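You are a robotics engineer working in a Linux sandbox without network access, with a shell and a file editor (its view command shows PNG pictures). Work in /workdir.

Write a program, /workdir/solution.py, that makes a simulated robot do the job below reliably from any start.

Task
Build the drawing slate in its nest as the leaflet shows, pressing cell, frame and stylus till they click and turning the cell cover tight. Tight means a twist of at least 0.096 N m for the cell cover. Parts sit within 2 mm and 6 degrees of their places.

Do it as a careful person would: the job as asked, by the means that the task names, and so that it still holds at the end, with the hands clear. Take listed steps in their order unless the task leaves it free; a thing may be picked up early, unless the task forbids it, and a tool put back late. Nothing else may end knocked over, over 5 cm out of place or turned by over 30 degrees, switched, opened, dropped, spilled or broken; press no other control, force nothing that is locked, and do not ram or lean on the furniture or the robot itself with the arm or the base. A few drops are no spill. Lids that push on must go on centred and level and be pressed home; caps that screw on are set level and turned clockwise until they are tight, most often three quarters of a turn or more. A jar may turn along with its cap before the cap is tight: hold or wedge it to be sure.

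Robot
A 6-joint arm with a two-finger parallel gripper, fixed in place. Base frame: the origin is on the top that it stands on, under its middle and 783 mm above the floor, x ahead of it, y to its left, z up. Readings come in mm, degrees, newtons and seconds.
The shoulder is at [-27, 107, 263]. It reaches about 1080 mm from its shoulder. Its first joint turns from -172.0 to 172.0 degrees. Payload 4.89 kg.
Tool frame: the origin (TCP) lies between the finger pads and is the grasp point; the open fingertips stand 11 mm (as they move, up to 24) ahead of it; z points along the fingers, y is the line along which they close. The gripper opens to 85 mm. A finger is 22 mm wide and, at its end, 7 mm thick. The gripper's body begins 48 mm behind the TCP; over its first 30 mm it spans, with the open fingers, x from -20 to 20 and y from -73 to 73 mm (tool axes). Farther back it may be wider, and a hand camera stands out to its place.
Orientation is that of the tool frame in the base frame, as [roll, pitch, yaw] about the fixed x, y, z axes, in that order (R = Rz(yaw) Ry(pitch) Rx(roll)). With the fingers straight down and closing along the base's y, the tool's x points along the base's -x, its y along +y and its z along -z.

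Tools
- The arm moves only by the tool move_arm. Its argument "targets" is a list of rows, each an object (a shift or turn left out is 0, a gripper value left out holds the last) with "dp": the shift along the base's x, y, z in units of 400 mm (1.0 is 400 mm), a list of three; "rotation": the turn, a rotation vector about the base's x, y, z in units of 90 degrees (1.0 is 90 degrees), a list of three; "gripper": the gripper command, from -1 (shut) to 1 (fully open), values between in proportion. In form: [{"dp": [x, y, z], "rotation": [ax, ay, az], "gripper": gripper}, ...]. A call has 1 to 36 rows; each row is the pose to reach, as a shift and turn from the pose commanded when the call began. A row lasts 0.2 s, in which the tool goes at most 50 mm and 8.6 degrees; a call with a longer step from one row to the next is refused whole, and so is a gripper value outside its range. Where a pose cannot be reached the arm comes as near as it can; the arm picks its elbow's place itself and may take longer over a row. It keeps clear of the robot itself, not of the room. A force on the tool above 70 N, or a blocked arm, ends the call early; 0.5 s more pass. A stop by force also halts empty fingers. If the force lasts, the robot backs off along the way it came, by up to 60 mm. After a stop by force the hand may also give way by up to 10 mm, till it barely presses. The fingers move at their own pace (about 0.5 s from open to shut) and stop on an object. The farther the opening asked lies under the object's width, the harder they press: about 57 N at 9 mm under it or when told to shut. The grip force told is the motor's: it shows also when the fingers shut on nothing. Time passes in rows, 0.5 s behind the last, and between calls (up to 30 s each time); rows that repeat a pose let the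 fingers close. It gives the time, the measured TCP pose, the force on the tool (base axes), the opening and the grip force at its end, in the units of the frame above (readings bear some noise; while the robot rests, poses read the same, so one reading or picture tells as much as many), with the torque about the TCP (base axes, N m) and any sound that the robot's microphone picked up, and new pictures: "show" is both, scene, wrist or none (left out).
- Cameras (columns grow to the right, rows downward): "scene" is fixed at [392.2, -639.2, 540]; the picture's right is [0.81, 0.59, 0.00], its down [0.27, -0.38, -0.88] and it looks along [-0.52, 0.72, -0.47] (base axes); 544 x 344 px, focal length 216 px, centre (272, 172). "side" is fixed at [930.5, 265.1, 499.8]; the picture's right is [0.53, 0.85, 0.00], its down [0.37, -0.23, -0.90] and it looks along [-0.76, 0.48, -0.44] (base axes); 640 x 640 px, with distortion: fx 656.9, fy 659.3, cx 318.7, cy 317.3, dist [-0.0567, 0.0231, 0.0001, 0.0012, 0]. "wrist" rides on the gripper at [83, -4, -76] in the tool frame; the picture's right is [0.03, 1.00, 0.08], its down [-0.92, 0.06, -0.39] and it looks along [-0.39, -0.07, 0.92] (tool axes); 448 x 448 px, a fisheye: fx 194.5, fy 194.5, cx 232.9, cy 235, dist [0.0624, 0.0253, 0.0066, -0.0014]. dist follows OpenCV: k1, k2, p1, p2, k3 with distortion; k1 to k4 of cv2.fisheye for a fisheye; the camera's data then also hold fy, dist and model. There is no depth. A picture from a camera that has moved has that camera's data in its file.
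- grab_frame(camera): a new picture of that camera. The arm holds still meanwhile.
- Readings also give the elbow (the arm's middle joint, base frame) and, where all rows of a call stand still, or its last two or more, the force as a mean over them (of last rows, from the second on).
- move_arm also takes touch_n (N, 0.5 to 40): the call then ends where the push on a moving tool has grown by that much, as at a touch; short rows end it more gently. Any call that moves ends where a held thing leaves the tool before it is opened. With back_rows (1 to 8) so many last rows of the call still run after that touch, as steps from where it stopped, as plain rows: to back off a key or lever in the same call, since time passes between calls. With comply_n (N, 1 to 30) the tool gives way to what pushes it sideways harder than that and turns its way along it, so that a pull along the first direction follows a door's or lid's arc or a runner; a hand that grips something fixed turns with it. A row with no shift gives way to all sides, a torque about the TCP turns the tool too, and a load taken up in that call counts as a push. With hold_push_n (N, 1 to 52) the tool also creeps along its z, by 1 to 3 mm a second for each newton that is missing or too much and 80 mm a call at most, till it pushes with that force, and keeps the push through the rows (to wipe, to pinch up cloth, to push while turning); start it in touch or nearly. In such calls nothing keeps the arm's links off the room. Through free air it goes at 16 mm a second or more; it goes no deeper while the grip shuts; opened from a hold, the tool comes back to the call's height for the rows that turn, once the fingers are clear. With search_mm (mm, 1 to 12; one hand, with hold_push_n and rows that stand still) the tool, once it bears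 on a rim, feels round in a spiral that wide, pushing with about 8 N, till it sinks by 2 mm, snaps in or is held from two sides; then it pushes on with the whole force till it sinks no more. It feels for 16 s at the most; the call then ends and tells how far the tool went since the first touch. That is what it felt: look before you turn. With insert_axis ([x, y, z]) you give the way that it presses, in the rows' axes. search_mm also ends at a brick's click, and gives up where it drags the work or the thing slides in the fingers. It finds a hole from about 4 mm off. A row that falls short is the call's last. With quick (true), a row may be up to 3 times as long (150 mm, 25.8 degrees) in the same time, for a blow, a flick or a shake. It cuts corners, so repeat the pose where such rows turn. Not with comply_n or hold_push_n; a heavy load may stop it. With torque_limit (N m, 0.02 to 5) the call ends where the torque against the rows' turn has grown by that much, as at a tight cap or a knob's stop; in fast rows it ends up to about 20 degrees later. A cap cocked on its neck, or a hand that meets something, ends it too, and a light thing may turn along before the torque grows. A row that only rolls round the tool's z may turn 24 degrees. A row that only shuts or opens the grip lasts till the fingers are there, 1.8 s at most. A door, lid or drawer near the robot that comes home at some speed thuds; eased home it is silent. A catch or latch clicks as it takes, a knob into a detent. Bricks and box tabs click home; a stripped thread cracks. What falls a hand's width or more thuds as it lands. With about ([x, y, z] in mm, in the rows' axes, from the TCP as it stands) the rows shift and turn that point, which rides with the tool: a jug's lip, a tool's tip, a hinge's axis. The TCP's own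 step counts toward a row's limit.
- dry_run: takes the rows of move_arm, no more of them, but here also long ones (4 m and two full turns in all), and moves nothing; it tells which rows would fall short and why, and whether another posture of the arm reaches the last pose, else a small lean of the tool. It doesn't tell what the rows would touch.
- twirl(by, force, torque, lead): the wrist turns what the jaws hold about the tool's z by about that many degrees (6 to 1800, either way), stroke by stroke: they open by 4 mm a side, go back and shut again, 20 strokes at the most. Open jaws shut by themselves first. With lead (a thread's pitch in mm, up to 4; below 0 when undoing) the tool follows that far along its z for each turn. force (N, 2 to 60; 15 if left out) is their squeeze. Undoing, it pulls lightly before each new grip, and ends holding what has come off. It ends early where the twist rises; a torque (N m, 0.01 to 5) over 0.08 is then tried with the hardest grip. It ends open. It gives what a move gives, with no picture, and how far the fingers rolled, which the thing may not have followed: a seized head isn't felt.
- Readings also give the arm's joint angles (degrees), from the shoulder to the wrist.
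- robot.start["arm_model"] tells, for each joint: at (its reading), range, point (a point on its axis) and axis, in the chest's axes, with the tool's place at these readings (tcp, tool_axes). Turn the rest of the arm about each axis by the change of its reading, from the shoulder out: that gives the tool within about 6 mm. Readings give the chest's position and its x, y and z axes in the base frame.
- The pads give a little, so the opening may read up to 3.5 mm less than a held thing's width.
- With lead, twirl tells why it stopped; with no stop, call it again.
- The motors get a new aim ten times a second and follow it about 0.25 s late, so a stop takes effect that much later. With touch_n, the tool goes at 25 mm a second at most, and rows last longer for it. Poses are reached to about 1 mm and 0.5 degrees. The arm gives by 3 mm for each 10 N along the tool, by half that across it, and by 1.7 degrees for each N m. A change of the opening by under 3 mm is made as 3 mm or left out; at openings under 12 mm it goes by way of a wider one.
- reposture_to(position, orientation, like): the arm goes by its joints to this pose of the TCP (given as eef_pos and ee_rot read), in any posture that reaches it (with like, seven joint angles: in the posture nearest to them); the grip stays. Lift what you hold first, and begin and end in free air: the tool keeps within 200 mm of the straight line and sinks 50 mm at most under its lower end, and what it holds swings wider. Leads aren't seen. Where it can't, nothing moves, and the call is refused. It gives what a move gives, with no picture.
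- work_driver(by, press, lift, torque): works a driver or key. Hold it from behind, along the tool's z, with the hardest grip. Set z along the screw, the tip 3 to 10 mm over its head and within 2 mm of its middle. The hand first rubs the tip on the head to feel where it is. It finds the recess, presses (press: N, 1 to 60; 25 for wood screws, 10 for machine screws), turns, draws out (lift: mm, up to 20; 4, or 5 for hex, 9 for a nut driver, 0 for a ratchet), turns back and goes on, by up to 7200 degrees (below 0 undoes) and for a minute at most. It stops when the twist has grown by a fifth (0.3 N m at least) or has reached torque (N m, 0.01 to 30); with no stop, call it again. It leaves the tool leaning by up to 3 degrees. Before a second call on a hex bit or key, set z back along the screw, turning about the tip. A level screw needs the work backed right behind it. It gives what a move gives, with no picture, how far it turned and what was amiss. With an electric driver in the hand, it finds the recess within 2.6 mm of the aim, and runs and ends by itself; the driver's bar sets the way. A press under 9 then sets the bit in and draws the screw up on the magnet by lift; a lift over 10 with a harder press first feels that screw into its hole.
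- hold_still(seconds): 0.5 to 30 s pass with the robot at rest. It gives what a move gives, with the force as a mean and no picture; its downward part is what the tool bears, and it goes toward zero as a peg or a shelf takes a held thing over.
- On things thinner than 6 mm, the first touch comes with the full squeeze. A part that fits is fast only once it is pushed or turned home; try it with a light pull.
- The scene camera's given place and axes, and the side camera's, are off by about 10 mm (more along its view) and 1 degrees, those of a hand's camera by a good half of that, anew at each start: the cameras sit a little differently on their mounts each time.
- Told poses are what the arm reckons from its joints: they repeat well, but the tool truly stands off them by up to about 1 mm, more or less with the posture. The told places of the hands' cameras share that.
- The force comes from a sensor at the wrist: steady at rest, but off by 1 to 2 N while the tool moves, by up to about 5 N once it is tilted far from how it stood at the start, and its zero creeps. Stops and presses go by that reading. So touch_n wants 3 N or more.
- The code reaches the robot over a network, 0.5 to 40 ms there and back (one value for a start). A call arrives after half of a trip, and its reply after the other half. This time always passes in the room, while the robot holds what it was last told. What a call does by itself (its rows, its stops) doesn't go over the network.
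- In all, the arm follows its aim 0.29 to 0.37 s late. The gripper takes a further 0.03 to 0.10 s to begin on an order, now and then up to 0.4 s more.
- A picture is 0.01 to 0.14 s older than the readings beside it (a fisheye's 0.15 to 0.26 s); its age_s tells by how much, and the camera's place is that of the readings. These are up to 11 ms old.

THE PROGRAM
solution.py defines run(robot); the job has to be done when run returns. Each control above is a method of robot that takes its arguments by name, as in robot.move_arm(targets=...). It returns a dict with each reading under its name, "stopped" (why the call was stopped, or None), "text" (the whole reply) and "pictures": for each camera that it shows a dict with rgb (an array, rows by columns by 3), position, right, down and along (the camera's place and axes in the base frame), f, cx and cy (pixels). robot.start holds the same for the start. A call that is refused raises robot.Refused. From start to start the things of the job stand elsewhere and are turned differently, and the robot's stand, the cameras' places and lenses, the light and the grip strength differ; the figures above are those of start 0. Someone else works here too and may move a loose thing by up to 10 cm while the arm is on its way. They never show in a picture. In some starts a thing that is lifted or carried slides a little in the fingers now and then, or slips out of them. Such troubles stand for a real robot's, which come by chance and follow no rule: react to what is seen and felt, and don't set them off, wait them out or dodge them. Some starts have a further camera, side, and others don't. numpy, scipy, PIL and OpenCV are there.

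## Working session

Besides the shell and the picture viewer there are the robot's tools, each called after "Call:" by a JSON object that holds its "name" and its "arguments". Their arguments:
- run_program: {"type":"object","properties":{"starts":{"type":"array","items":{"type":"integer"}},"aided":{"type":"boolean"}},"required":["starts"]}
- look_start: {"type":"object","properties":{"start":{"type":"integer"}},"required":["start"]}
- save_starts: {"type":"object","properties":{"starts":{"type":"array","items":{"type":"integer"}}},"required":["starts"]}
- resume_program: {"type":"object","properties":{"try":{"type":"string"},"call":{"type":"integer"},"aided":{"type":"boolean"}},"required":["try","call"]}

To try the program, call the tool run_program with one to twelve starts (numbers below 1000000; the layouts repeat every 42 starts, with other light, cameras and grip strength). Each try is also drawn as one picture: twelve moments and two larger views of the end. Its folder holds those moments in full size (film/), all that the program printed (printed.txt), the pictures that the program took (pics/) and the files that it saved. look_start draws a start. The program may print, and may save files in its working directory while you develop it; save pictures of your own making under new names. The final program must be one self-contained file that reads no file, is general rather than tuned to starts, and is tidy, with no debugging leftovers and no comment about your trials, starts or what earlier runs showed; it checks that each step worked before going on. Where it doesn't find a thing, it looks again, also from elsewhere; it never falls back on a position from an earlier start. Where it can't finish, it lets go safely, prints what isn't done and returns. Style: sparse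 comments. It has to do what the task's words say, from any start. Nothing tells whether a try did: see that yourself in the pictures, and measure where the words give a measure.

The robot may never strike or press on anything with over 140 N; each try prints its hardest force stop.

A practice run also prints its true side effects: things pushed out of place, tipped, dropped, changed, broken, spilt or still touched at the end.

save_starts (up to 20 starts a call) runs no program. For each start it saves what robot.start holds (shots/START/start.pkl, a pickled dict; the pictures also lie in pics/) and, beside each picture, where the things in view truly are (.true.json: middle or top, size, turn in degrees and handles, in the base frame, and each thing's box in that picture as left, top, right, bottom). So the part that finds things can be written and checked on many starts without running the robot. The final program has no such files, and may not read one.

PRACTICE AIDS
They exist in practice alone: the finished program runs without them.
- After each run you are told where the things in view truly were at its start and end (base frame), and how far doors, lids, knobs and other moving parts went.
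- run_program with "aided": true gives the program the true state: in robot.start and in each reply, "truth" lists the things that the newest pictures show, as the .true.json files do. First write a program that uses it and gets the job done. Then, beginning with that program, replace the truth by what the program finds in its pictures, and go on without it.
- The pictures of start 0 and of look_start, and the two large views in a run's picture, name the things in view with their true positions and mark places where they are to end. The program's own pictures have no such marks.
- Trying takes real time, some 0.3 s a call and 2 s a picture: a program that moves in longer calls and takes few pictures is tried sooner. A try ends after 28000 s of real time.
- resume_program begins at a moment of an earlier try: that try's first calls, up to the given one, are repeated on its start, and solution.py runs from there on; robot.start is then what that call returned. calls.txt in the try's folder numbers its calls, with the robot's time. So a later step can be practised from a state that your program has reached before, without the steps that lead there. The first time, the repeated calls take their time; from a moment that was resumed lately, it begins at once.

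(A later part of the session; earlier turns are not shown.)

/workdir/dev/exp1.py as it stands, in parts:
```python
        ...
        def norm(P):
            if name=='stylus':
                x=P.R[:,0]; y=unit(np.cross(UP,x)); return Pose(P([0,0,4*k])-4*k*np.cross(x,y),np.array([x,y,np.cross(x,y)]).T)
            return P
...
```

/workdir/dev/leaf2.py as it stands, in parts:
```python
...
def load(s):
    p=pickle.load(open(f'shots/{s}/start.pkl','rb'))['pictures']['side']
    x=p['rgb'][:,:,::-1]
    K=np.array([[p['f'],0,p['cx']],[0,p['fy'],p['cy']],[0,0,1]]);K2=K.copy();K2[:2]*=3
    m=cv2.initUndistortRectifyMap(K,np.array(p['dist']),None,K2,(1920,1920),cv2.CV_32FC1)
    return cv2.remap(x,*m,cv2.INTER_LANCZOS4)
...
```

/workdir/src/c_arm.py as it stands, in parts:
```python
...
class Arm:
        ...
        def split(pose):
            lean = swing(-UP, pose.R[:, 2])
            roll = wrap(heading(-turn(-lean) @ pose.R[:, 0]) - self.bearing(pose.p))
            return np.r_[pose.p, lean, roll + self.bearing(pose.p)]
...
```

Call:
{"name": "run_program", "arguments": {"starts": [58,59,62,70,86,66], "aided": true}}

```text
start 58: the program ran to its end; ended at 1144 s after 653 calls; force stops 0; side effects: none; picture: runs/047_start58/film.png
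truly, at the start (base frame, mm): round magnet middle [145.0, 920.0, 13.0], turned 73.0 degrees; round magnet middle [140.0, 813.0, 13.0], turned -79.0 degrees; slate circuit board middle [70.0, 593.0, 14.0], turned -117.0 degrees; erase key middle [76.0, 684.0, 4.0], turned 89.0 degrees; lock slider middle [114.0, 666.0, 6.0], turned -116.0 degrees; screen panel middle [68.0, 477.0, 14.0], turned -84.0 degrees; coin cell middle [137.0, 705.0, 12.0], turned -85.0 degrees; slate frame middle [-98.0, 457.0, 12.0], turned 124.0 degrees; cell cover middle [197.0, 835.0, 4.0], turned 166.0 degrees; stylus middle [0.0, 636.0, 8.0], turned 65.0 degrees; slate parts board middle [31.0, 523.0, 7.0], turned 86.0 degrees; slate back middle [-3.0, 783.0, 13.0], turned 88.0 degrees; battery middle [-281.0, 612.0, 7.0], turned -88.0 degrees; front shell middle [-288.0, 567.0, 8.0], turned 90.0 degrees; toy handle number two middle [-292.0, 611.0, 4.0], turned -88.0 degrees; battery lead middle [-315.0, 590.0, 14.0]
truly, at the end (base frame, mm): round magnet middle [-3.0, 788.0, 11.0], turned 70.0 degrees; round magnet middle [-4.0, 741.0, 11.0], turned -99.0 degrees; slate circuit board middle [-1.0, 839.0, 15.0], turned 88.0 degrees; erase key middle [17.0, 839.0, 21.0], turned 116.0 degrees; lock slider middle [37.0, 799.0, 17.0], turned -92.0 degrees; screen panel middle [-3.0, 765.0, 17.0], turned -92.0 degrees; coin cell middle [-18.0, 840.0, 17.0], turned -75.0 degrees; slate frame middle [-3.0, 784.0, 22.0], turned 88.0 degrees; cell cover middle [-17.0, 840.0, 27.0], turned 25.0 degrees; stylus middle [-42.0, 766.0, 28.0], turned 88.0 degrees; slate back middle [-3.0, 784.0, 13.0], turned 88.0 degrees; small parts board middle [141.0, 835.0, 4.0], turned 88.0 degrees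; slate parts board middle [31.0, 523.0, 7.0], turned 86.0 degrees; slate leaflet middle [-7.0, 1094.0, 129.0], turned 89.0 degrees
troubles 0

start 59: the program ran to its end; ended at 933 s after 533 calls; force stops 0; side effects: none; picture: runs/047_start59/film.png
truly, at the start (base frame, mm): round magnet middle [872.0, -218.0, 9.0], turned -39.0 degrees; round magnet middle [982.0, -231.0, 9.0], turned -12.0 degrees; slate circuit board middle [629.0, -80.0, 8.0], turned -4.0 degrees; erase key middle [853.0, -161.0, -1.0], turned -112.0 degrees; lock slider middle [875.0, 37.0, 1.0], turned -176.0 degrees; screen panel middle [513.0, -81.0, 8.0], turned -31.0 degrees; coin cell middle [775.0, -210.0, 8.0], turned 158.0 degrees; slate frame middle [587.0, 44.0, 7.0], turned -90.0 degrees; cell cover middle [1042.0, -223.0, 5.0], turned 139.0 degrees; stylus middle [449.0, 0.0, 2.0], turned -163.0 degrees; slate parts board middle [562.0, -46.0, 1.0], turned -3.0 degrees; slate back middle [842.0, -49.0, 7.0], turned -6.0 degrees; small parts board middle [903.0, -219.0, -1.0], turned -5.0 degrees
truly, at the end (base frame, mm): round magnet middle [803.0, -45.0, 5.0], turned -47.0 degrees; round magnet middle [847.0, -50.0, 5.0], turned 24.0 degrees; slate circuit board middle [895.0, -54.0, 9.0], turned -6.0 degrees; erase key middle [892.0, -72.0, 15.0], turned -59.0 degrees; lock slider middle [854.0, -88.0, 11.0], turned 174.0 degrees; screen panel middle [825.0, -47.0, 11.0], turned -6.0 degrees; coin cell middle [896.0, -39.0, 10.0], turned 162.0 degrees; slate frame middle [843.0, -49.0, 16.0], turned -6.0 degrees; cell cover middle [896.0, -39.0, 21.0], turned 61.0 degrees; stylus middle [829.0, -11.0, 21.0], turned -6.0 degrees;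 slate back middle [843.0, -49.0, 7.0], turned -6.0 degrees; small parts board middle [903.0, -219.0, -1.0], turned -5.0 degrees; slate parts board middle [562.0, -46.0, 1.0], turned -3.0 degrees; slate leaflet middle [1170.0, -73.0, 128.0], turned -6.0 degrees; battery middle [691.0, 240.0, 2.0], turned 178.0 degrees; toy handle number two middle [691.0, 252.0, -1.0], turned 178.0 degrees
troubles 0

start 62: the program ran to its end; ended at 1041 s after 610 calls; force stops 0; side effects: none; picture: runs/047_start62/film.png
truly, at the start (base frame, mm): round magnet middle [928.0, 195.0, 9.0], turned -133.0 degrees; round magnet middle [850.0, 126.0, 9.0], turned 27.0 degrees; slate circuit board middle [642.0, 36.0, 10.0], turned 21.0 degrees; erase key middle [727.0, 105.0, 1.0], turned -66.0 degrees; lock slider middle [643.0, 169.0, -2.0], turned 134.0 degrees; screen panel middle [560.0, -42.0, 10.0], turned -136.0 degrees; coin cell middle [777.0, 44.0, 9.0], turned -124.0 degrees; slate frame middle [614.0, 61.0, 14.0], turned 120.0 degrees; cell cover middle [802.0, 42.0, 7.0], turned 159.0 degrees; stylus middle [582.0, -111.0, 4.0], turned 12.0 degrees; slate parts board middle [573.0, 12.0, 3.0], turned 40.0 degrees; slate back middle [733.0, 225.0, 9.0], turned 42.0 degrees; small parts board middle [870.0, 140.0, 1.0], turned 45.0 degrees; battery middle [417.0, 309.0, 4.0], turned -134.0 degrees; front shell middle [380.0, 283.0, 5.0], turned 44.0 degrees; toy handle number two middle [409.0, 316.0, 1.0], turned -134.0 degrees
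truly, at the end (base frame, mm): round magnet middle [736.0, 227.0, 7.0], turned -106.0 degrees; round magnet middle [704.0, 199.0, 7.0], turned 80.0 degrees; slate circuit board middle [770.0, 258.0, 11.0], turned 42.0 degrees; erase key middle [782.0, 246.0, 17.0], turned -82.0 degrees; lock slider middle [769.0, 208.0, 13.0], turned 42.0 degrees; screen panel middle [720.0, 213.0, 13.0], turned -138.0 degrees; coin cell middle [761.0, 269.0, 12.0], turned -128.0 degrees; slate frame middle [733.0, 225.0, 18.0], turned 42.0 degrees; cell cover middle [761.0, 270.0, 22.0], turned 43.0 degrees; stylus middle [696.0, 239.0, 23.0], turned 42.0 degrees; slate back middle [733.0, 225.0, 9.0], turned 42.0 degrees; small parts board middle [870.0, 140.0, 1.0], turned 45.0 degrees; slate parts board middle [573.0, 14.0, 3.0], turned 41.0 degrees; slate leaflet middle [972.0, 464.0, 120.0], turned 41.0 degrees; battery middle [417.0, 309.0, 4.0], turned -134.0 degrees; toy handle number two middle [409.0, 316.0, 1.0], turned -134.0 degrees
troubles 0

start 70: the program ran to its end; ended at 910 s after 505 calls; force stops 0; side effects: none; picture: runs/047_start70/film.png
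truly, at the start (base frame, mm): round magnet middle [752.0, 112.0, 7.0], turned -139.0 degrees; round magnet middle [819.0, 181.0, 7.0], turned 40.0 degrees; slate circuit board middle [593.0, 67.0, 8.0], turned 31.0 degrees; erase key middle [931.0, 197.0, -2.0], turned 11.0 degrees; lock slider middle [920.0, 288.0, 6.0], turned 65.0 degrees; screen panel middle [489.0, 7.0, 7.0], turned 32.0 degrees; coin cell middle [891.0, 247.0, 6.0], turned -115.0 degrees; slate frame middle [515.0, 205.0, 6.0], turned -144.0 degrees; cell cover middle [866.0, 156.0, -2.0], turned 171.0 degrees; stylus middle [634.0, -16.0, 1.0], turned 160.0 degrees; slate parts board middle [513.0, 63.0, 0.0], turned 29.0 degrees; slate back middle [702.0, 266.0, 6.0], turned 42.0 degrees; front shell middle [350.0, 326.0, 2.0], turned 44.0 degrees; battery middle [387.0, 351.0, 2.0], turned -134.0 degrees; toy handle number two middle [379.0, 360.0, -2.0], turned -134.0 degrees; battery lead middle [348.0, 362.0, 8.0]
truly, at the end (base frame, mm): round magnet middle [706.0, 268.0, 4.0], turned -71.0 degrees; round magnet middle [674.0, 240.0, 4.0], turned 105.0 degrees; slate circuit board middle [742.0, 300.0, 9.0], turned 42.0 degrees; erase key middle [754.0, 287.0, 14.0], turned 74.0 degrees; lock slider middle [740.0, 248.0, 10.0], turned 41.0 degrees; screen panel middle [690.0, 254.0, 10.0], turned 41.0 degrees; coin cell middle [732.0, 312.0, 10.0], turned 132.0 degrees; slate frame middle [703.0, 266.0, 15.0], turned 41.0 degrees; cell cover middle [732.0, 312.0, 20.0], turned -170.0 degrees; stylus middle [666.0, 281.0, 21.0], turned 41.0 degrees; slate back middle [703.0, 266.0, 6.0], turned 41.0 degrees; small parts board middle [838.0, 195.0, -2.0], turned 42.0 degrees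; slate parts board middle [513.0, 63.0, 0.0], turned 29.0 degrees; slate leaflet middle [947.0, 478.0, 119.0], turned 44.0 degrees; battery middle [387.0, 351.0, 2.0], turned -134.0 degrees; toy handle number two middle [379.0, 360.0, -2.0], turned -134.0 degrees
troubles 0

start 86: the program ran to its end; ended at 993 s after 562 calls; force stops 0; side effects: none; picture: runs/047_start86/film.png
truly, at the start (base frame, mm): round magnet middle [469.0, -509.0, 15.0], turned 115.0 degrees; round magnet middle [624.0, -648.0, 15.0], turned -49.0 degrees; slate circuit board middle [432.0, -404.0, 15.0], turned 132.0 degrees; erase key middle [613.0, -310.0, 5.0], turned 75.0 degrees; lock slider middle [640.0, -601.0, 2.0], turned 142.0 degrees; screen panel middle [353.0, -319.0, 15.0], turned 128.0 degrees; coin cell middle [549.0, -578.0, 14.0], turned 155.0 degrees; slate frame middle [476.0, -217.0, 17.0], turned -92.0 degrees; cell cover middle [603.0, -701.0, 5.0], turned -35.0 degrees; stylus middle [256.0, -386.0, 2.0], turned 150.0 degrees; slate parts board middle [409.0, -332.0, 8.0], turned -46.0 degrees
truly, at the end (base frame, mm): round magnet middle [585.0, -423.0, 12.0], turned 88.0 degrees; round magnet middle [619.0, -453.0, 12.0], turned -17.0 degrees; slate circuit board middle [658.0, -486.0, 16.0], turned -40.0 degrees; erase key middle [645.0, -500.0, 22.0], turned 36.0 degrees; lock slider middle [604.0, -490.0, 18.0], turned 140.0 degrees; screen panel middle [602.0, -438.0, 18.0], turned 140.0 degrees; coin cell middle [668.0, -474.0, 17.0], turned 157.0 degrees; slate frame middle [616.0, -450.0, 23.0], turned -40.0 degrees; cell cover middle [668.0, -473.0, 28.0], turned -30.0 degrees; stylus middle [626.0, -410.0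, 28.0], turned -40.0 degrees; slate back middle [616.0, -450.0, 13.0], turned -40.0 degrees; small parts board middle [566.0, -594.0, 5.0], turned -40.0 degrees; slate parts board middle [409.0, -332.0, 8.0], turned -46.0 degrees; slate leaflet middle [872.0, -655.0, 134.0], turned -40.0 degrees; battery middle [656.0, -125.0, 8.0], turned 144.0 degrees; toy handle number two middle [662.0, -116.0, 4.0], turned 144.0 degrees
troubles 0

start 66: the program ran to its end; ended at 1095 s after 627 calls; force stops 0; side effects: none; picture: runs/047_start66/film.png
truly, at the start (base frame, mm): round magnet middle [573.0, -651.0, 7.0], turned -40.0 degrees; round magnet middle [662.0, -711.0, 7.0], turned 127.0 degrees; slate circuit board middle [405.0, -458.0, 8.0], turned -61.0 degrees; erase key middle [576.0, -410.0, -1.0], turned -127.0 degrees; lock slider middle [607.0, -382.0, -4.0], turned 146.0 degrees; screen panel middle [322.0, -375.0, 8.0], turned -19.0 degrees; coin cell middle [481.0, -594.0, 6.0], turned 137.0 degrees; slate frame middle [477.0, -339.0, 7.0], turned -115.0 degrees; cell cover middle [521.0, -633.0, 5.0], turned -114.0 degrees; stylus middle [498.0, -482.0, -4.0], turned -137.0 degrees; front shell middle [631.0, -146.0, 2.0], turned -36.0 degrees; toy handle number two middle [669.0, -170.0, -2.0], turned 146.0 degrees; battery middle [662.0, -179.0, 2.0], turned 146.0 degrees; foam tray middle [719.0, 206.0, 17.0], turned 145.0 degrees; foam tray middle [924.0, 60.0, 17.0], turned 144.0 degrees; front shell middle [913.0, -321.0, 2.0], turned -45.0 degrees
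truly, at the end (base frame, mm): round magnet middle [603.0, -480.0, 5.0], turned 23.0 degrees; round magnet middle [637.0, -507.0, 5.0], turned 137.0 degrees; slate circuit board middle [674.0, -537.0, 9.0], turned -38.0 degrees; erase key middle [663.0, -550.0, 15.0], turned 112.0 degrees; lock slider middle [623.0, -544.0, 11.0], turned 142.0 degrees; screen panel middle [620.0, -494.0, 11.0], turned -38.0 degrees; coin cell middle [684.0, -525.0, 10.0], turned 81.0 degrees; slate frame middle [634.0, -505.0, 16.0], turned -38.0 degrees; cell cover middle [684.0, -525.0, 20.0], turned -54.0 degrees; stylus middle [642.0, -466.0, 21.0], turned -38.0 degrees; slate back middle [634.0, -505.0, 6.0], turned -38.0 degrees; small parts board middle [593.0, -669.0, -2.0], turned -34.0 degrees; slate parts board middle [375.0, -381.0, 1.0], turned -42.0 degrees; slate leaflet middle [897.0, -701.0, 135.0], turned -38.0 degrees; battery middle [662.0, -179.0, 2.0], turned 146.0 degrees; toy handle number two middle [669.0, -170.0, -2.0], turned 146.0 degrees
troubles 0
```

```bash
cd /workdir && python dev/sum.py 047
```

```text
047_start58 snaps 3 twist ['1.80'] repokes 5 slid ['482:2.00'] cost ['259:48', '295:27'] Fmax 34 ok
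047_start59 snaps 3 twist ['1.70'] repokes 0 slid [] cost ['146:49', '669:37'] Fmax 35 ok
047_start62 snaps 3 twist ['1.50'] repokes 0 slid [] cost [] Fmax 34 ok
047_start66 snaps 3 twist ['1.60'] repokes 0 slid [] cost [] Fmax 30 ok
047_start70 snaps 3 twist ['1.70'] repokes 0 slid [] cost ['82:59'] Fmax 35 ok
047_start86 snaps 3 twist ['1.70'] repokes 0 slid [] cost ['206:25', '393:48'] Fmax 33 ok
```

```bash
cd /workdir && cat src/a_core.py src/b1_fit.py
```

```text
"""Builds the pocket drawing slate in its nest, guided by the hand camera and by touch."""
import itertools
from contextlib import suppress
from dataclasses import dataclass, replace
from functools import lru_cache, partial

import cv2
import numpy as np
from scipy.spatial.transform import Rotation

UP = np.array([0.0, 0.0, 1.0])
QUARTER = np.array([[0.0, -1.0], [1.0, 0.0]])


class Trouble(Exception):
    """A move did not work out; it can be tried again."""


class Missing(Exception):
    """The job cannot go on."""


# ---------------------------------------------------------------- geometry

def turn(vector):
    return Rotation.from_rotvec(vector, degrees=True).as_matrix()


def turn_of(matrix):
    return Rotation.from_matrix(matrix).as_rotvec(degrees=True)


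def unit(v):
    return v / (np.linalg.norm(v, axis=-1, keepdims=True) + 1e-12)


def wrap(angle, period=360.0):
    return (angle + period / 2) % period - period / 2


def heading(v):
    return np.degrees(np.arctan2(v[1], v[0]))


def swing(a, b):
    """Rotation vector of the shortest turn from direction a to direction b."""
    axis = np.cross(a, b)
    return unit(axis) * np.degrees(np.arctan2(np.linalg.norm(axis), np.dot(a, b)))


def down(yaw):
    """Fingers down, the camera looking toward this heading."""
    return turn([0, 0, yaw]) @ np.diag([-1.0, 1.0, -1.0])


def corners(xs, ys, zs):
    return np.array(list(itertools.product(xs, ys, zs)), float)


def tip_length(gap):
    """How far the fingertips stand ahead of the TCP at this opening."""
    return np.sqrt(57.15 ** 2 - (gap / 2 - 5.5) ** 2) - 32.7


class Pose:
    def __init__(self, p=(0, 0, 0), R=np.eye(3)):
        self.p, self.R = np.array(p, float), np.array(R, float)

    def __matmul__(self, other):
        return Pose(self(other.p), self.R @ other.R)

    def __call__(self, points):
        return np.asarray(points, float) @ self.R.T + self.p

    def inv(self):
        return Pose(-self.R.T @ self.p, self.R.T)

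    def shifted(self, by):
        return Pose(self.p + by, self.R)

    @property
    def yaw(self):
        return heading(self.R[:, 0])

    @property
    def tilt(self):
        return np.degrees(np.arccos(np.clip(self.R[2, 2], -1, 1)))


def spun(yaw, p=(0, 0, 0)):
    return Pose(p, turn([0, 0, yaw]))


def tool_pose(reply):
    return Pose(reply["eef_pos"], Rotation.from_euler("xyz", reply["ee_rot"], degrees=True).as_matrix())


# ---------------------------------------------------------------- hand camera

class View:
    """A picture of the hand's fisheye; `mount` is the shared correction of its told pose."""

    def __init__(self, picture, tool, gap, mount, balance=1.0):
        u, _, v = np.linalg.svd(np.array([picture["right"], picture["down"], picture["along"]], float).T)
        self.told = Pose(picture["position"], u @ v)
        self.tool, self.gap, self.mount = tool, gap, mount
        self.rgb = np.float32(np.asarray(picture["rgb"]) * balance)
        self.focal = np.array([picture["f"], picture.get("fy", picture["f"])])
        self.centre = np.array([picture["cx"], picture["cy"]])
        self.angles = np.linspace(0, 1.6, 400)
        self.radii = self.angles * np.polyval(np.r_[np.asarray(picture["dist"])[::-1], 1], self.angles ** 2)
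        self.clear = self._clear_mask()

    @property
    def pose(self):
        return self.told @ self.mount

    def project(self, points, pose=None):
        q = (pose or self.pose).inv()(points)
        r = np.hypot(q[..., 0], q[..., 1]) + 1e-9
        radius = np.interp(np.arctan2(r, q[..., 2]), self.angles, self.radii)
        return q[..., :2] * (radius / r)[..., None] * self.focal + self.centre

    def rays(self, pixels):
        x = (np.asarray(pixels, float) - self.centre) / self.focal
        angle = np.interp(np.linalg.norm(x, axis=-1), self.radii, self.angles)[..., None]
        return np.concatenate([unit(x) * np.sin(angle), np.cos(angle)], -1) @ self.pose.R.T

    def on_level(self, pixels, z):
        rays, eye = self.rays(pixels), self.pose.p
        return eye + rays * (z - eye[2]) / np.minimum(rays[..., 2:], -0.05)

    def sample(self, pixels, image=None):
        pixels = np.asarray(pixels, np.float32)
        grid = pixels.reshape(-1, pixels.shape[-2], 2)
        out = cv2.remap(self.rgb if image is None else image, grid, None, cv2.INTER_LINEAR)
        return out.reshape(pixels.shape[:-1] + out.shape[2:])

    def sees(self, pixels):
        return self.sample(pixels, self.clear) > 0.99

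    def _clear_mask(self):
        """One where neither the hand nor the lens's rim is in the picture."""
        lit = (cv2.blur(self.rgb.max(2), (5, 5)) > 16).astype(np.uint8)
        mask = np.zeros(lit.shape, np.uint8)
        cv2.fillConvexPoly(mask, cv2.convexHull(cv2.findNonZero(lit)), 1)
        mask = cv2.erode(mask, np.ones((13, 13), np.uint8), borderValue=0)
        tip, half = tip_length(self.gap), self.gap / 2
        boxes = [((-40, 17), (y, y + 20), (-70, tip - 36)) for y in range(-80, 80, 20)]
        for side in (-1, 1):
            boxes.append(((-12, 12), (side * (half - 1), side * (half + 8.5)), (tip - 40, tip + 1)))
            boxes.append(((-12, 12), (side * half, side * (half + 16)), (tip - 40, tip - 6)))
        for box in boxes:
            outline = self.project(self.tool(corners(*box)))
            cv2.fillConvexPoly(mask, cv2.convexHull(np.int32(np.round(outline))), 0)
        return mask.astype(np.float32)


class Plan:
    """A view redrawn from straight above on the x-y plane of a pose."""

    def __init__(self, view, pose, size, step):
        self.pose, self.step = pose, step
        self.corner = -np.broadcast_to(np.asarray(size, float), 2) / 2
        columns, rows = np.int32(-2 * self.corner / step) + 1
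        self.points = self.place(np.stack(np.meshgrid(np.arange(columns), np.arange(rows)), -1))
        pixels = view.project(self.points)
        self.rgb, self.clear = view.sample(pixels), view.sees(pixels)

    def place(self, cells):
        xy = np.asarray(cells, float) * self.step + self.corner
        return self.pose(np.concatenate([xy, np.zeros_like(xy[..., :1])], -1))

    def cells(self, points):
        return (self.pose.inv()(points)[..., :2] - self.corner) / self.step


def tinted(rgb, hue, spread, saturation, value=40):
    hsv = cv2.cvtColor(np.float32(rgb).reshape(1, -1, 3), cv2.COLOR_RGB2HSV).reshape(rgb.shape)
    return (abs(wrap(hsv[..., 0] - hue)) < spread) & (hsv[..., 1] > saturation) & (hsv[..., 2] > value)


def white_balance(view):
    colours = view.rgb[view.clear > 0]
    greys = colours[(colours.min(1) > np.maximum(110, 0.72 * colours.max(1))) & (colours.max(1) < 245)]
    return np.median(greys.mean(1, keepdims=True) / greys, 0) if len(greys) > 500 else np.ones(3)


def disc(radius):
    return cv2.getStructuringElement(cv2.MORPH_ELLIPSE, (2 * int(radius) + 1,) * 2)


class Blob:
    """A connected patch of a plan, with its tightest rectangle in base coordinates."""

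    def __init__(self, plan, mask):
        self.mask = mask
        box = plan.place(cv2.boxPoints(cv2.minAreaRect(cv2.findNonZero(np.uint8(mask)))))
        short, long = sorted((box[1] - box[0], box[2] - box[1]), key=np.linalg.norm)
        self.p, self.yaw = box.mean(0), heading(long)
        self.length, self.width = np.linalg.norm(long) + plan.step, np.linalg.norm(short) + plan.step
        self.area = mask.sum() * plan.step ** 2


def blobs(plan, mask, least, most):
    count, labels, stats, _ = cv2.connectedComponentsWithStats(np.uint8(mask & plan.clear))
    return [Blob(plan, labels == i) for i in range(1, count) if least < stats[i, 4] * plan.step ** 2 < most]


def spot_nest(view):
    """Rough pose of the slate's back: a blue oblong with an orange border."""
    plan = Plan(view, Pose([*view.pose.p[:2], 10]), 1400, 2.5)
    blue = cv2.morphologyEx(np.uint8(tinted(plan.rgb, 218, 28, 0.42)), cv2.MORPH_CLOSE, disc(2)) > 0
    orange = tinted(plan.rgb, 38, 32, 0.2)
    best, most = None, 0.5
    for blob in blobs(plan, blue, 6000, 20000):
        body = np.uint8(blob.mask)
        border = orange[cv2.dilate(body, disc(6)) > cv2.dilate(body, disc(2))].mean()
        if border > most and 120 < blob.length < 180 and 70 < blob.width < 120:
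            yaw = heading(blob.p) + wrap(blob.yaw - heading(blob.p), 180)
            best, most = Pose(blob.p - 8 * UP, turn([0, 0, yaw])), border
    return best


# ---------------------------------------------------------------- fitting shapes to pictures

VIVID = np.float32([[1.8, -0.8, 0], [-0.8, 1.8, 0], [0, 0, 1]])  # sets dark grey off against the dark green bench


class Shape:
    """Points along edges, each with its tangent and the normals of the two faces that meet there."""

    def __init__(self, edges, traits, solids=()):
        self.edges, self.traits, self.solids = edges, traits, list(solids)
        self.sharp, self.tone = traits[:, 0] > 0, traits[:, 1:]

    def only(self, test):
        keep = test(*self.edges[:, 0].T)
        return Shape(self.edges[keep], self.traits[keep], self.solids)

    def __add__(self, other):
        return Shape(np.r_[self.edges, other.edges], np.r_[self.traits, other.traits], self.solids + other.solids)

    def at(self, p=(0, 0, 0), R=np.eye(3), scale=1.0):
        edges = self.edges @ R.T
        edges[:, 0] = edges[:, 0] * scale + p
        return Shape(edges, self.traits, [(n @ R.T, d * scale + n @ R.T @ p) for n, d in self.solids])

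    def shown(self, eye):
        """Which edges are seen from there, and which of them belong to the outline."""
        points = self.edges[:, 0]
        rays = eye - points
        front = np.einsum("nfi,ni->nf", self.edges[:, 2:], unit(rays))
        outline = front.prod(1) < 0
        seen = outline | self.sharp & (front[:, 1] > 0.1)
        for normals, offsets in self.solids:
            speed, room = rays @ normals.T + 1e-9, offsets - 0.1 - points @ normals.T
            enter = np.where(speed < 0, room / speed, 0).max(1, initial=0)
            seen &= enter > np.where(speed > 0, room / speed, 1).min(1)
        return seen, outline

    def traced(self, view, outline_only=False):
        """The visible edges, their pixels and their outward directions in a view."""
        seen, outline = self.shown(view.pose.p)
        points, tangents, first, second = self.edges.transpose(1, 0, 2)
        pixels = view.project(points)
        across = unit(view.project(points + 0.3 * tangents) - pixels) @ QUARTER
        flank = np.where(outline[:, None], first + second, first - second * (first * second).sum(1, keepdims=True))
        across *= np.sign(((view.project(points + 0.3 * flank) - pixels) * across).sum(1))[:, None]
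        seen &= view.sees(pixels + 2 * across) & view.sees(pixels - 2 * across)
        index = np.flatnonzero(seen & outline if outline_only else seen)
        return index, pixels[index], across[index]


def oblong(length, width, radius=0.0, step=2.0):
    """Anticlockwise outline of a rectangle with rounded corners."""
    knots = []
    for quarter, side in enumerate(((1, 1), (-1, 1), (-1, -1), (1, -1))):
        angles = (quarter + np.linspace(0, 1, 9)) * np.pi / 2
        knots += list((np.array([length, width]) / 2 - radius) * side + radius * np.c_[np.cos(angles), np.sin(angles)])
    return np.vstack([np.linspace(a, b, int(np.ceil(np.linalg.norm(b - a) / step - 1e-6)), endpoint=False)
                      for a, b in zip(knots, knots[1:] + knots[:1])])


def circle(diameter):
    return oblong(diameter, diameter, diameter / 2)


def loft(outline, heights, insets=0.0, solid=True, hole=False, sharp=False, tone=(0, 0, 0)):
    """An upright body, or a hole, whose outline is drawn in by so much at each height."""
    ahead = unit(np.roll(outline, -1, 0) - outline) @ QUARTER
    behind = np.roll(ahead, 1, 0)
    mitre = (ahead + behind) / (1 + (ahead * behind).sum(1, keepdims=True))
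    rings = np.array([np.c_[outline - inset * mitre, np.full(len(outline), z)]
                      for z, inset in zip(heights, np.broadcast_to(insets, len(heights)))])
    along, rise = np.roll(rings, -1, 1) - rings, np.diff(rings, axis=0)
    walls = unit(np.cross(along[:-1], rise)) * (-1 if hole else 1)
    faces = np.r_[walls[:1] * 0 - UP, walls, walls[:1] * 0 + UP]
    edges = [np.stack([rings + along / 2, unit(along), faces[:-1], faces[1:]], -2).reshape(-1, 4, 3)]
    for ring, up, wall in zip(rings, rise, walls):
        count = int(np.ceil(up[0, 2] / 2.5))
        edges += [np.stack([ring + up * (i + 0.5) / count, unit(up), wall, np.roll(wall, 1, 0)], 1) for i in range(count)]
    edges = np.vstack(edges)
    bend = (edges[:, 2] * edges[:, 3]).sum(1)
    planes = np.unique(np.round(faces.reshape(-1, 3), 4), axis=0)
    solids = [(planes, (rings.reshape(-1, 3) @ planes.T).max(0))] if solid and not hole else []
    traits = np.c_[sharp & (bend < 0.5), np.tile(tone, (len(bend), 1))]
    return Shape(edges[bend < 0.9999], traits[bend < 0.9999], solids)


def contrast(steps, tone):
    """The size of colour steps, counting only what goes the way of the tone where one is given."""
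    return np.where(tone.any(-1), np.maximum(0, (steps * unit(tone)).sum(-1)), np.linalg.norm(steps @ VIVID, axis=-1))


def search(views, shape, poses, reach, step):
    """The best match among the poses, each shifted level by up to the reach, and its score."""
    span = np.arange(-reach, reach + 1e-6, step)
    shifts, results = corners(span, span, [0]), []
    for pose in poses:
        body, total, count = shape.at(pose.p, pose.R), np.zeros(len(shifts)), 10
        for view in views:
            index, _, across = body.traced(view)
            if len(index):
                pixels = view.project(body.edges[index, 0] + shifts[:, None])
                steps = contrast(view.sample(pixels - 1.2 * across) - view.sample(pixels + 1.2 * across), body.tone[index])
                total, count = total + (steps / (steps + 20)).sum(1), count + len(index)
        results.append((pose.shifted(shifts[total.argmax()]), total.max() / count))
    return max(results, key=lambda result: result[1])


def find_edges(view, shape, reach, inside=None):
    """Looks across each visible edge for its step in the picture, or for the border of a colour."""
    index, pixels, across = shape.traced(view, bool(inside))
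    if len(index) < 4:
        return index[:0], pixels[:0], across[:0], np.zeros(0)
    offsets = np.arange(-reach - 1.5, reach + 1.51, 0.5)
    lines = pixels[:, None] + offsets[:, None] * across[:, None]
    colours = sum(view.sample(lines + side * across[:, None] @ QUARTER) for side in (-0.8, 0, 0.8)) / 3
    tone = shape.tone[index, None]
    if inside:
        colours, tone = 100 * cv2.blur(np.float32(inside(colours)), (5, 1))[..., None] * UP, UP
    steps = contrast((colours[:, :-4] + colours[:, 1:-3] - colours[:, 3:-1] - colours[:, 4:]) / 3, tone)
    before, step, after = steps[:, :-2], steps[:, 1:-1], steps[:, 2:]
    worth = (step >= before) * (step > after) * step ** 2 / (step ** 2 + 36)
    best = (worth * step ** 0.5 * np.exp(-0.7 * (offsets[3:-3] / reach) ** 2)).argmax(1)
    before, step, after, worth = (x[np.arange(len(best)), best] for x in (before, step, after, worth))
    offset = offsets[3 + best] + 0.25 * np.clip((after - before) / (2 * step - before - after + 1e-6), -1, 1)
    return index, pixels + offset[:, None] * across, across, worth


def fit(views, build, spread, inside=None, reaches=(4, 3, 2, 1.5)):
    """Finds the numbers, each within about its spread of zero, for which build's shape matches the views.

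    Also gives, for each view, the share of the shape's edges that were found in it."""
    spread, x = np.asarray(spread, float), np.zeros(len(spread))
    free, bloom = np.flatnonzero(spread), 0.0
    for reach in reaches:
        shape = build(x)
        found = [find_edges(view, shape, reach, inside) for view in views]
        worth = np.concatenate([f[3] for f in found])

        def misses(y):
            points = build(y).edges[:, 0]
            return np.concatenate([((v.project(points[f[0]]) - f[1]) * f[2]).sum(1) for v, f in zip(views, found)])
        miss = misses(x)
        slopes = np.array([(misses(x + 0.01 * spread * np.eye(len(x))[i]) - miss) * 100 for i in free] + [miss * 0 + 0.2]).T
        prior, change = np.r_[x[free] / spread[free], 0], np.r_[np.zeros(len(free)), bloom]
        for tolerance in np.geomspace(reach / 2, reach / 4, 6):
            weight = 6 * worth / (1 + ((miss + slopes @ change) / tolerance) ** 2) ** 2
            change = -np.linalg.solve(slopes.T * weight @ slopes + np.eye(len(prior)), slopes.T @ (weight * miss) + prior)
        x[free] += change[:-1] * spread[free]
        bloom = change[-1]
    build(x)
    hits = np.split(worth * np.exp(-((miss + slopes @ change) / 0.8) ** 2), np.cumsum([len(f[0]) for f in found])[:-1])
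    return x, np.array([hit.sum() / (len(hit) + 2) for hit in hits])
```

```bash
cd /workdir && cat src/b2_parts.py src/b3_spot.py
```

```text
# ---------------------------------------------------------------- the parts (mm, at nominal size, from their feet)

FLOOR = 2.45
LIGHT, DARK, BLUE, GREEN, YELLOW, RED = (1, 1, 1), (-1, -1, -1), (0, 0, 1), (-0.7, 1, -0.7), (1, 1, -2), (2, -1, -1)


def crest(outline, z, tone=LIGHT, hole=False):
    """The upper edge alone of a wall."""
    return loft(outline, (z - 1, z), solid=False, hole=hole, sharp=True, tone=tone).only(lambda x, y, h: h > z - 0.1)


def ring(outer, inner, z, tone=LIGHT):
    return crest(outer, z, tone) + crest(inner, z, tone, hole=True)


def tube(outer, inner, heights, tone):
    return loft(circle(outer), heights, solid=False, tone=tone) + loft(circle(inner), heights, hole=True, tone=tone)


RIM = crest(oblong(149.8, 91.7, 7), 8.5, BLUE)
RIBS = (crest(oblong(2.2, 56), 9).at((-61, 0, 0)) + crest(oblong(2.2, 56), 9).at((25, 0, 0))
        + crest(oblong(146.3, 88.2, 5.3), 8.5, hole=True))
for x, y in ((-40, -26), (4, 26)):
    RIBS += ring(circle(23), circle(20.5), 5.5).at((x, 0, 0)) + crest(oblong(15.8, 1.9), 6.6).at((53, y, 0))
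LEAFLET = crest(oblong(300, 340, step=4), 2, BLUE).at((150, 170, 0)).only(lambda x, y, z: (x < 100) & (y < 150))
RELIEF = [(oblong(2.2, 56) + [x, 0], 9) for x in (-61, 25)] + [(circle(23) + [x, 0], 5.5) for x in (-40, 4)]
RELIEF += [(oblong(150, 92), FLOOR), (oblong(19, 12) + [16, -37.8], 9)]
for x, y in itertools.product((-1, 1), repeat=2):
    RELIEF += [(oblong(2, 92) + [74 * x, 0], 8.5), (oblong(150, 2) + [0, 45 * y], 8.5), (oblong(16, 2) + [53, 26 * y], 6.6),
               (oblong(2, 10) + [50.4 * x - 18, 27 * y], 13), (oblong(10, 2) + [46 * x - 18, 31.3 * y], 13),
               (circle(4) + [66.2 * x, 37.1 * y], 12.2), (circle(3) + [53 + 10.5 * x, -3.25], 12.2)]
SUPPORTS = {"magnet": [circle(11)], "cell": [circle(12)], "board": [oblong(20, 6) + [0, y] for y in (-21, 21)],
            "screen": [oblong(6, 42) + [x, 0] for x in (-29, 29)]}


@dataclass
class Grip:
    at: tuple     # the point midway between the fingertips
    yaw: float
    width: float
    spare: float  # how much higher the fingers would still hold
    cost: float = 0.0


@dataclass
class Part:
    """A part as it rests on one face."""
    name: str
    size: tuple
    shape: Shape
    period: int             # the turn that leaves it the same, 0 if it is round
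    grips: list
    yaws: range = range(1)  # the turns to try when matching it
    colour: object = None
    fair: float = 0.5       # the score from which a rough match counts
    sure: float = 0.42      # the share of its edges that a close fit has to find
    sunk: float = 0.0       # how much of it the seat hides
    falls: tuple = ()       # the turns that lay it on a side
    body: Pose = None       # its own frame, if it lies on its side

    def scaled(self, k):
        grips = [replace(grip, at=np.multiply(grip.at, k), width=grip.width * k) for grip in self.grips]
        return replace(self, size=np.multiply(self.size, k), shape=self.shape.at(scale=k), sunk=self.sunk * k, grips=grips)

    def seated(self):
        shape = self.shape.only(lambda x, y, z: (z >= self.sunk) | (abs(self.shape.edges[:, 1, 2]) < 0.1))
        shape.edges[:, 0, 2] = np.maximum(shape.edges[:, 0, 2], self.sunk)
        return replace(self, shape=shape, falls=())

    def postures(self):
        lying = []
        for axis in self.falls:
            R = turn(axis)
            size = abs(R) @ self.size
            body = Pose(UP * size[2] / 2 - R[:, 2] * self.size[2] / 2, R)
            grips = [Grip(share * size * UP, yaw, width, 0.22 * size[2], cost)
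                     for yaw, width in ((0, size[1]), (90, size[0])) for share, cost in ((0.22, 0), (0.42, 20))]
            lying.append(replace(self, size=size, shape=self.shape.at(body.p, R), period=360, yaws=range(0, 180, 10),
                                 body=body, grips=grips))
        return [self] + lying


def round_grips(at, width, spare, cost=0.0):
    return [Grip(at, yaw, width, spare, cost) for yaw in range(0, 180, 15)]


def make_parts(k):
    stroke = crest(oblong(10, 1.7, step=0.7), 3.3, DARK).only(lambda x, y, z: abs(x) > 1)
    cell = loft(circle(20), (0, 3.2)) + stroke + stroke.at(R=turn([0, 0, 90]))
    magnet = loft(circle(18), (0, 0.6, 4.4, 5), (0.6, 0, 0, 0.6))
    board = (loft(oblong(30, 62, 1.5), (0, 1.6), tone=GREEN) + tube(24.7, 21.5, (1.6, 3.6), DARK).at((0, 15.5, 0))
             + tube(18.7, 16.1, (1.6, 4.6), LIGHT).at((0, -18.2, 0)))
    screen = crest(oblong(94, 55.7), 4, DARK)
    slider = loft(oblong(14, 7, step=1.2), (0, 1.1, 15, 17), (0.6, 0, 0, 1), tone=RED)
    key = loft(circle(14), (0, 11.2, 12.6), (0, 0, 1.2), tone=(3, -1, -3))
    frame = loft(oblong(150, 91.7, 7, 3), (0, 5.6, 6.6), (0, 0, 1.2), solid=False, tone=YELLOW)
    for hole, x, y in ((oblong(88.5, 50, step=3), -18, 0), (circle(23.7), 53, 15.5), (circle(16.8), 53, -18.2),
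                       (oblong(17, 9.4), 16, -37.8)):
        frame += loft(hole, (4.8, 6.6), hole=True, tone=YELLOW).at((x, y, 0))
    fin = loft(oblong(25, 4.7, step=1.2), (5.8, 13.6), sharp=True, tone=LIGHT).only(lambda x, y, z: z > 13)
    cover = loft(circle(28.2), (3.5, 5.8)) + fin
    stylus = loft(circle(8), (-47, -37.5, 45, 47), (3.3, 0, 0, 1.3), tone=(-2, 1, 1)).at((0, 0, 4), turn([0, 90, 0]))
    edges = [Grip((x, 0, -3.3), 0, 62, 1.8, abs(x + 4)) for x in (-4, -8, 0)]
    edges += [Grip((x, 0, -0.6), 0, 62, 0.8, 35) for x in (-4, -12, 8)] + [Grip((0, y, -0.6), 90, 30, 0.8, 35) for y in (0, -14, 14)]
    rails = [Grip((x, y, 1.7), 0, 20.9, 2, abs(x) / 10) for x, y in ((-6, -35.4), (-20, -35.4), (-40, -35.4), (-6, 35.4), (-28, 35.4))]
    parts = [Part("magnet", (18, 18, 5), magnet, 0, round_grips((0, 0, 0.2), 18, 1.5), sunk=2),
             Part("board", (30, 62, 4.6), board, 360, edges + round_grips((0, -18.2, 1.2), 18.7, 1.0, 70), range(0, 360, 5),
                  fair=0.27),
             Part("cell", (20, 20, 3.2), cell, 0, round_grips((0, 0, -1.3), 20, 2.0), range(0, 90, 15), fair=0.33, sunk=1.5),
             Part("slider", (14, 7, 17), slider, 180, [Grip((0, 0, 9), 0, 7, 2.5), Grip((0, 0, 9), 90, 14, 2, 8)],
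                  range(0, 180, 10), is_red, sunk=5.5, falls=((0, 90, 0), (90, 0, 0))),
             Part("key", (14, 14, 12.6), key, 0, round_grips((0, 0, 2.5), 14, 4), colour=is_orange, sunk=3, falls=((0, 90, 0),)),
             Part("screen", (96, 58, 4), screen, 180, [Grip((x, 0, -2), 0, 58, 3, abs(x) / 3) for x in (0, -8, 8, -18, 18)],
                  range(0, 180, 3), fair=0.6, sure=0.62),
             Part("frame", (150, 92, 6.6), frame, 360, rails + [Grip((-68.6, 0, 1.7), 90, 12.8, 2, 8)], range(0, 360, 180),
                  is_yellow, sure=0.28),
             Part("cover", (28, 28, 13.6), cover, 0, round_grips((0, 0, 1), 28.2, 2.2), range(0, 180, 12), fair=0.4, sure=0.5),
             Part("stylus", (94, 8, 8), stylus, 360, [Grip((x, 0, 0.8), 0, 8, 1.8, abs(x) / 4) for x in (0, -12, 12)],
                  range(0, 360, 180), is_teal)]
    return {part.name: part.scaled(k) for part in parts}


def guises(part):
    """Further ways to make out a part that has fallen on its face, or on something of its own shade."""
    blank = {"shape": part.shape.only(lambda *_: ~part.shape.tone.any(1)), "yaws": range(1)}
    changes = {"cell": [dict(blank, sure=0.47)], "cover": [dict(blank, sure=0.62)], "key": [{"colour": None, "fair": 0.2}],
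               "magnet": [{"fair": 0.3}], "screen": [{"fair": 0.2}], "board": [{"fair": 0.15}],
               "frame": [{"colour": partial(tinted, hue=hue, spread=20, saturation=0.25)} for hue in (58, 64)]}
    return [replace(part, **change) for change in changes.get(part.name, [])]


def is_red(rgb):
    return tinted(rgb, 355, 20, 0.5)


def is_orange(rgb):
    return tinted(rgb, 32, 20, 0.45)


def is_yellow(rgb):
    return tinted(rgb, 56, 20, 0.25)


def is_teal(rgb):
    return tinted(rgb, 182, 20, 0.38, 95)


def is_green(rgb):
    return tinted(rgb, 150, 28, 0.35, 55)


def is_grey(rgb):
    return rgb.min(-1) > 0.72 * rgb.max(-1)


def is_blue(rgb):
    return tinted(rgb, 220, 30, 0.35)


def calibrate(views, rough, level_known=False):
    """Fits the back's pose and size together with the camera's seat on the hand."""
    mount = views[0].mount
    slate, seat, scale = rough, Pose(mount.p, mount.R), 1.0
    spread = [4, 4, 8, 0.5, 0.5, 0.5, 8, 8, 0 if level_known else 8, 0.03, 0.03, 3, 0.04]
    for shape, inside, reaches in ((RIM, is_blue, (24, 16, 12, 9, 6, 4, 3)), (RIM + RIBS, None, (4, 3, 3, 2, 2, 1.5, 1.5))):
        def build(x):
            mount.p, mount.R = seat.p + x[:3], seat.R @ turn(x[3:6])
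            return shape.at(slate.p + x[6:9], turn(x[9:12]) @ slate.R, scale + x[12])
        x, found = fit(views, build, spread, inside, reaches)
        slate, seat, scale = Pose(slate.p + x[6:9], turn(x[9:12]) @ slate.R), Pose(mount.p, mount.R), scale + x[12]
    return slate, scale, found.min()


def refine(views, shape, pose, spread, inside=None, reaches=(4, 3, 2, 1.5)):
    """Fits a pose; spread is how far it may be out sideways, upward, in tilt and in yaw."""
    def moved(x):
        return Pose(pose.p + x[:3], pose.R @ turn(x[3:]))

    def build(x):
        return shape.at(moved(x).p, moved(x).R)
    x, found = fit(views, build, np.repeat(spread, (2, 1, 2, 1)), inside, reaches)
    return moved(x), found


# ---------------------------------------------------------------- spotting parts

def sweep(plan, shape, yaws):
    """How well a shape's upper edges match at each place of a plan, and at which yaw."""
    smooth = cv2.GaussianBlur(plan.rgb if shape.tone.any() else plan.rgb @ VIVID, (0, 0), 0.7)
    slopes = np.stack([cv2.Sobel(smooth, -1, *order, scale=0.25) for order in ((1, 0), (0, 1))])
    size = np.sqrt((slopes ** 2).sum((0, 3))) + 10
    tones, kinds, counts = np.unique(shape.tone, axis=0, return_inverse=True, return_counts=True)
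    maps, scores, pad, n = {}, [], int(60 / plan.step), len(size)
    for yaw in yaws:
        sums = np.zeros((len(tones), n, n), np.float32)
        for (point, _, *faces), kind in zip(shape.edges @ turn([0, 0, yaw]).T, kinds.ravel()):
            way, tone = round(heading(sum(faces)) / 15) % 24, np.float32(unit(tones[kind]))
            if (way, kind) not in maps:
                across, along = np.tensordot(np.float32(turn([0, 0, 180 - 15 * way])[:2, :2]), slopes, 1)
                step = (across @ tone if tone.any() else np.linalg.norm(across, axis=-1)) - 0.7 * np.linalg.norm(along, axis=-1)
                maps[way, kind] = np.pad(np.maximum(-0.2, step / size) * plan.clear / np.float32(counts[kind]), pad)
            column, row = np.int32(np.round(point[:2] / plan.step)) + pad
            sums[kind] += maps[way, kind][row:row + n, column:column + n]
        scores.append(np.sqrt(np.maximum(sums, 0)).mean(0) ** 2)
    return np.max(scores, 0), np.array(yaws)[np.argmax(scores, 0)]


def spot(view, part, level, free):
    """Where the part may lie on about that level, as rough poses with their scores."""
    shape = part.shape.only(lambda x, y, z: part.shape.shown(1e4 * UP)[0])
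    top = part.size[2] * 0.7 if part.colour else shape.edges[:, 0, 2].mean()
    height = view.pose.p[2] - level - top
    plan = Plan(view, Pose([*view.pose.p[:2], level + top]), 2.2 * height, height / 160)
    plan.clear &= free(part, view.pose.p, plan.points)
    results = []
    if part.colour:
        mask = cv2.medianBlur(np.uint8(part.colour(plan.rgb)), 3)
        for operation in (cv2.MORPH_CLOSE, cv2.MORPH_OPEN):
            mask = cv2.morphologyEx(mask, operation, disc(1.9 / plan.step))
        area = part.size[0] * part.size[1]
        for blob in blobs(plan, mask > 0, area / 8, area * 4):
            miss = min(abs(np.log(np.sort(p.size[:2]) / (blob.width, blob.length))).sum() for p in part.postures())
            results.append((np.exp(-0.7 * miss), Pose(blob.p - top * UP, turn([0, 0, blob.yaw]))))
        return sorted(results, key=lambda result: -result[0])

    def share(mask, size):
        return cv2.blur(np.float32(mask), (int(size / plan.step) | 1,) * 2)
    scores, yaws = sweep(plan, shape.only(lambda x, y, z: np.arange(len(x)) % (len(x) // 90 + 1) == 0), part.yaws)
    if part.name == "board":
        scores *= share(is_green(plan.rgb), 28) > 0.15
    elif part.name == "key":
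        scores *= share(is_orange(plan.rgb), 8) > 0.85
    else:
        scores *= share(is_grey(plan.rgb), part.size[1] * 0.6) > 0.85
        scores *= (part.name == "cover") | (share(is_yellow(plan.rgb), 30) < 0.35)
    for _ in range(4):
        _, score, _, cell = cv2.minMaxLoc(scores)
        results.append((score, Pose(plan.place(cell) - top * UP, turn([0, 0, yaws[cell[::-1]]]))))
        cv2.circle(scores, cell, int(12 / plan.step), 0, -1)
    return [result for result in results if result[0] > part.fair / 2]


def levelled(part, pose):
    """The same pose, but with no roll about the stylus's own axis."""
    if part.name != "stylus":
        return pose
    side = unit(np.cross(UP, pose.R[:, 0]))
    R = np.array([pose.R[:, 0], side, np.cross(pose.R[:, 0], side)]).T
    return Pose(pose(UP * part.size[2] / 2) - R[:, 2] * part.size[2] / 2, R)


def polish(views, part, pose):
    """Fits a part from close by; a tilt is taken only where it plainly fits better."""
    flat, flat_found = refine(views, part.shape, pose, (1.5, 1.5, 0, 4))
    free, free_found = refine(views, part.shape, pose, (1.5, 1.5, 6, 4))
    if part.size[0] > 80 or free_found.mean() > flat_found.mean() + 0.08:
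        return levelled(part, free), free_found
    return flat, flat_found


def propped(views, part, pose, found):
    """Tries whether a part that matches poorly leans on something."""
    middle = pose(UP * part.size[2] / 2)
    ray = unit(views[0].pose.p - middle)
    poses = [Pose(middle + rise * ray, turn(tilt * turn([0, 0, way])[0]) @ pose.R) @ Pose(-UP * part.size[2] / 2)
             for tilt in (10, 20, 32, 45) for way in range(0, 360, 30) for rise in range(-6, 7, 2)]
    leaning, better = refine(views, part.shape, search(views, part.shape, poses, 2, 1)[0], (1.5, 1.5, 8, 8))
    return (leaning, better) if better.mean() > max(0.55, found.mean() + 0.12) else (pose, found)


def measure(views, part, rough):
    """The posture, pose and match of a part that the first of several views has spotted."""
    ray = (rough.p - views[0].pose.p) / (rough.p - views[0].pose.p)[2]
    levels = [rough.shifted(ray * rise) for rise in range(-14, 21, 2)]
    if part.name == "frame":
        starts = [(part, refine(views, part.shape, rough @ spun(yaw), (4, 6, 8, 5), part.colour, (14, 14, 10, 7, 4))[0])
                  for yaw in part.yaws]
    elif part.name == "stylus":
        axis, _ = search(views, part.shape, [q @ Pose(R=turn([0, a, 0])) for q in levels for a in range(-15, 16, 5)], 3, 1)
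        axis, _ = polish(views, part, axis)
        ends = part.shape.only(lambda x, y, z: abs(x) > 0.38 * part.size[0])
        starts = [(part, search(views, ends, [axis @ spun(yaw, (x, 0, 0)) for x in range(-25, 26)], 0, 1)[0]) for yaw in part.yaws]
    else:
        starts = [(p, search(views, p.shape, [q @ spun(yaw) for q in levels for yaw in (p.yaws if part.falls or p.colour else [0])], 2, 1)[0])
                  for p in part.postures()]
    if part.name == "screen":
        starts.append((part, refine(views, part.shape, starts[0][1], (4, 6, 10, 5), None, (12, 12, 9, 6, 4))[0]))
    results = [(posture, *polish(views, posture, pose)) for posture, pose in starts]
    if part.size[0] < 80 and all(found.mean() < 0.68 for _, _, found in results):
        results = [(result[0], *propped(views, *result)) for result in results]
    return max(results, key=lambda r: r[2].mean() + search(views, r[0].shape, [r[1]], 0, 1)[1])


def sag(view, part, pose):
    """How far a held part has slid down from a pose; the fingers' shadow may spoil its colours."""
    shape = part.shape + Shape(part.shape.edges, part.shape.traits * [1, 0, 0, 0])
    return max(np.arange(0, 7, 0.5), key=lambda z: search([view], shape, [pose.shifted(-z * UP)], 0, 1)[1] - z / 80)


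def unevenness(view, pose):
    """How much the middle of a part differs from a smooth shading; a plus sign or a fin makes it large."""
    grid = corners(range(-5, 6), range(-5, 6), [1])
    shade = view.sample(view.project(pose(grid + 3 * UP))).mean(1)
    return np.std(shade - grid @ np.linalg.lstsq(grid, shade, rcond=None)[0]) / shade.mean()


def chamfer_vote(view, part, pose):
    """Positive where the outline of a lying part has its blunted corners at the end that the pose says."""
    ways = turn(np.outer(np.arange(0, 360, 3), UP))[:, :2, 0]

    def lopsidedness(outline):
        extent = (outline @ ways.T).max(0) + (outline @ ways.T).min(0)
        return extent - ways @ np.linalg.lstsq(ways, extent, rcond=None)[0]
    outlines = [view.project((pose @ spun(yaw))(part.shape.edges[:, 0])) for yaw in (0, 180)]
    middle = view.project(pose(UP * part.size[2] / 2))
    radii = (((np.vstack(outlines) - middle) @ ways.T).max(0) / np.maximum(ways @ ways.T, 1e-3)).min(1)
    offsets = np.arange(-3.5, 3.01, 0.25)
    falls = np.maximum(0, -np.diff(view.sample(middle + (radii[:, None] + offsets)[..., None] * ways[:, None])[..., 0])) ** 2
    radii += falls @ (offsets[1:] - 0.125) / (falls.sum(1) + 1e-6)
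    said, other, seen = map(lopsidedness, outlines + [middle + radii[:, None] * ways])
    return (2 * seen - said - other) @ (said - other) / ((said - other) @ (said - other))
```

```bash
cd /workdir && cat > dev/t.py <<'E'
import glob,pickle,numpy as np
for f in sorted(glob.glob('runs/0[2-4]*/log.pkl')):
    r=f.split('/')[1]
    if int(r[:3])<25 or 37<=int(r[:3])<=46: continue
    try: D=pickle.load(open(f,'rb')); L=D['L']
    except Exception as e: print(r,'?'); continue
    last={}; out=[]
    for i,v in enumerate(L):
        for t in v['truth'] or []:
            n=t['name']
            if n in('round magnet','battery','front shell','foam tray','battery lead') or 'toy' in n: continue
            c=np.array(t['centre'],float)
            if n in last:
                j,c0=last[n]
                if np.linalg.norm(c-c0)>6:
                    near=min(np.linalg.norm(L[m]['p']-[0,0,22]-c0) for m in range(j,i+1))
                    if near>(60 if 'frame' in n else 32): out.append((n,j,i,(c-c0).round().tolist(),round(near)))
            last[n]=(i,c)
    if out: print(r,out)
E
python dev/t.py
```

```text
025_start1 [('slate frame', 77, 78, [98.0, 201.0, 26.0], 65), ('slate frame', 78, 79, [0.0, 0.0, -19.0], 64)]
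029_start16 [('slate leaflet', 74, 75, [-3.0, 18.0, 0.0], 275)]
032_start32 [('slate frame', 96, 97, [94.0, 290.0, 30.0], 65), ('slate frame', 97, 98, [1.0, 0.0, -19.0], 65)]
033_start10 [('slate frame', 75, 76, [0.0, 4.0, 8.0], 84), ('slate frame', 76, 77, [0.0, -1.0, -8.0], 82)]
033_start7 [('slate frame', 87, 88, [140.0, -128.0, 29.0], 66), ('slate frame', 89, 90, [0.0, 0.0, -14.0], 64)]
035_start25 [('cell cover', 40, 41, [2.0, -74.0, 0.0], 146)]
035_start30 [('erase key', 53, 54, [-29.0, 7.0, 0.0], 41)]
036_start28 [('erase key', 96, 97, [-9.0, -8.0, 8.0], 35)]
036_start39 [('erase key', 40, 41, [83.0, 51.0, 0.0], 63)]
047_start66 [('stylus', 30, 31, [-38.0, -69.0, 0.0], 81)]
```

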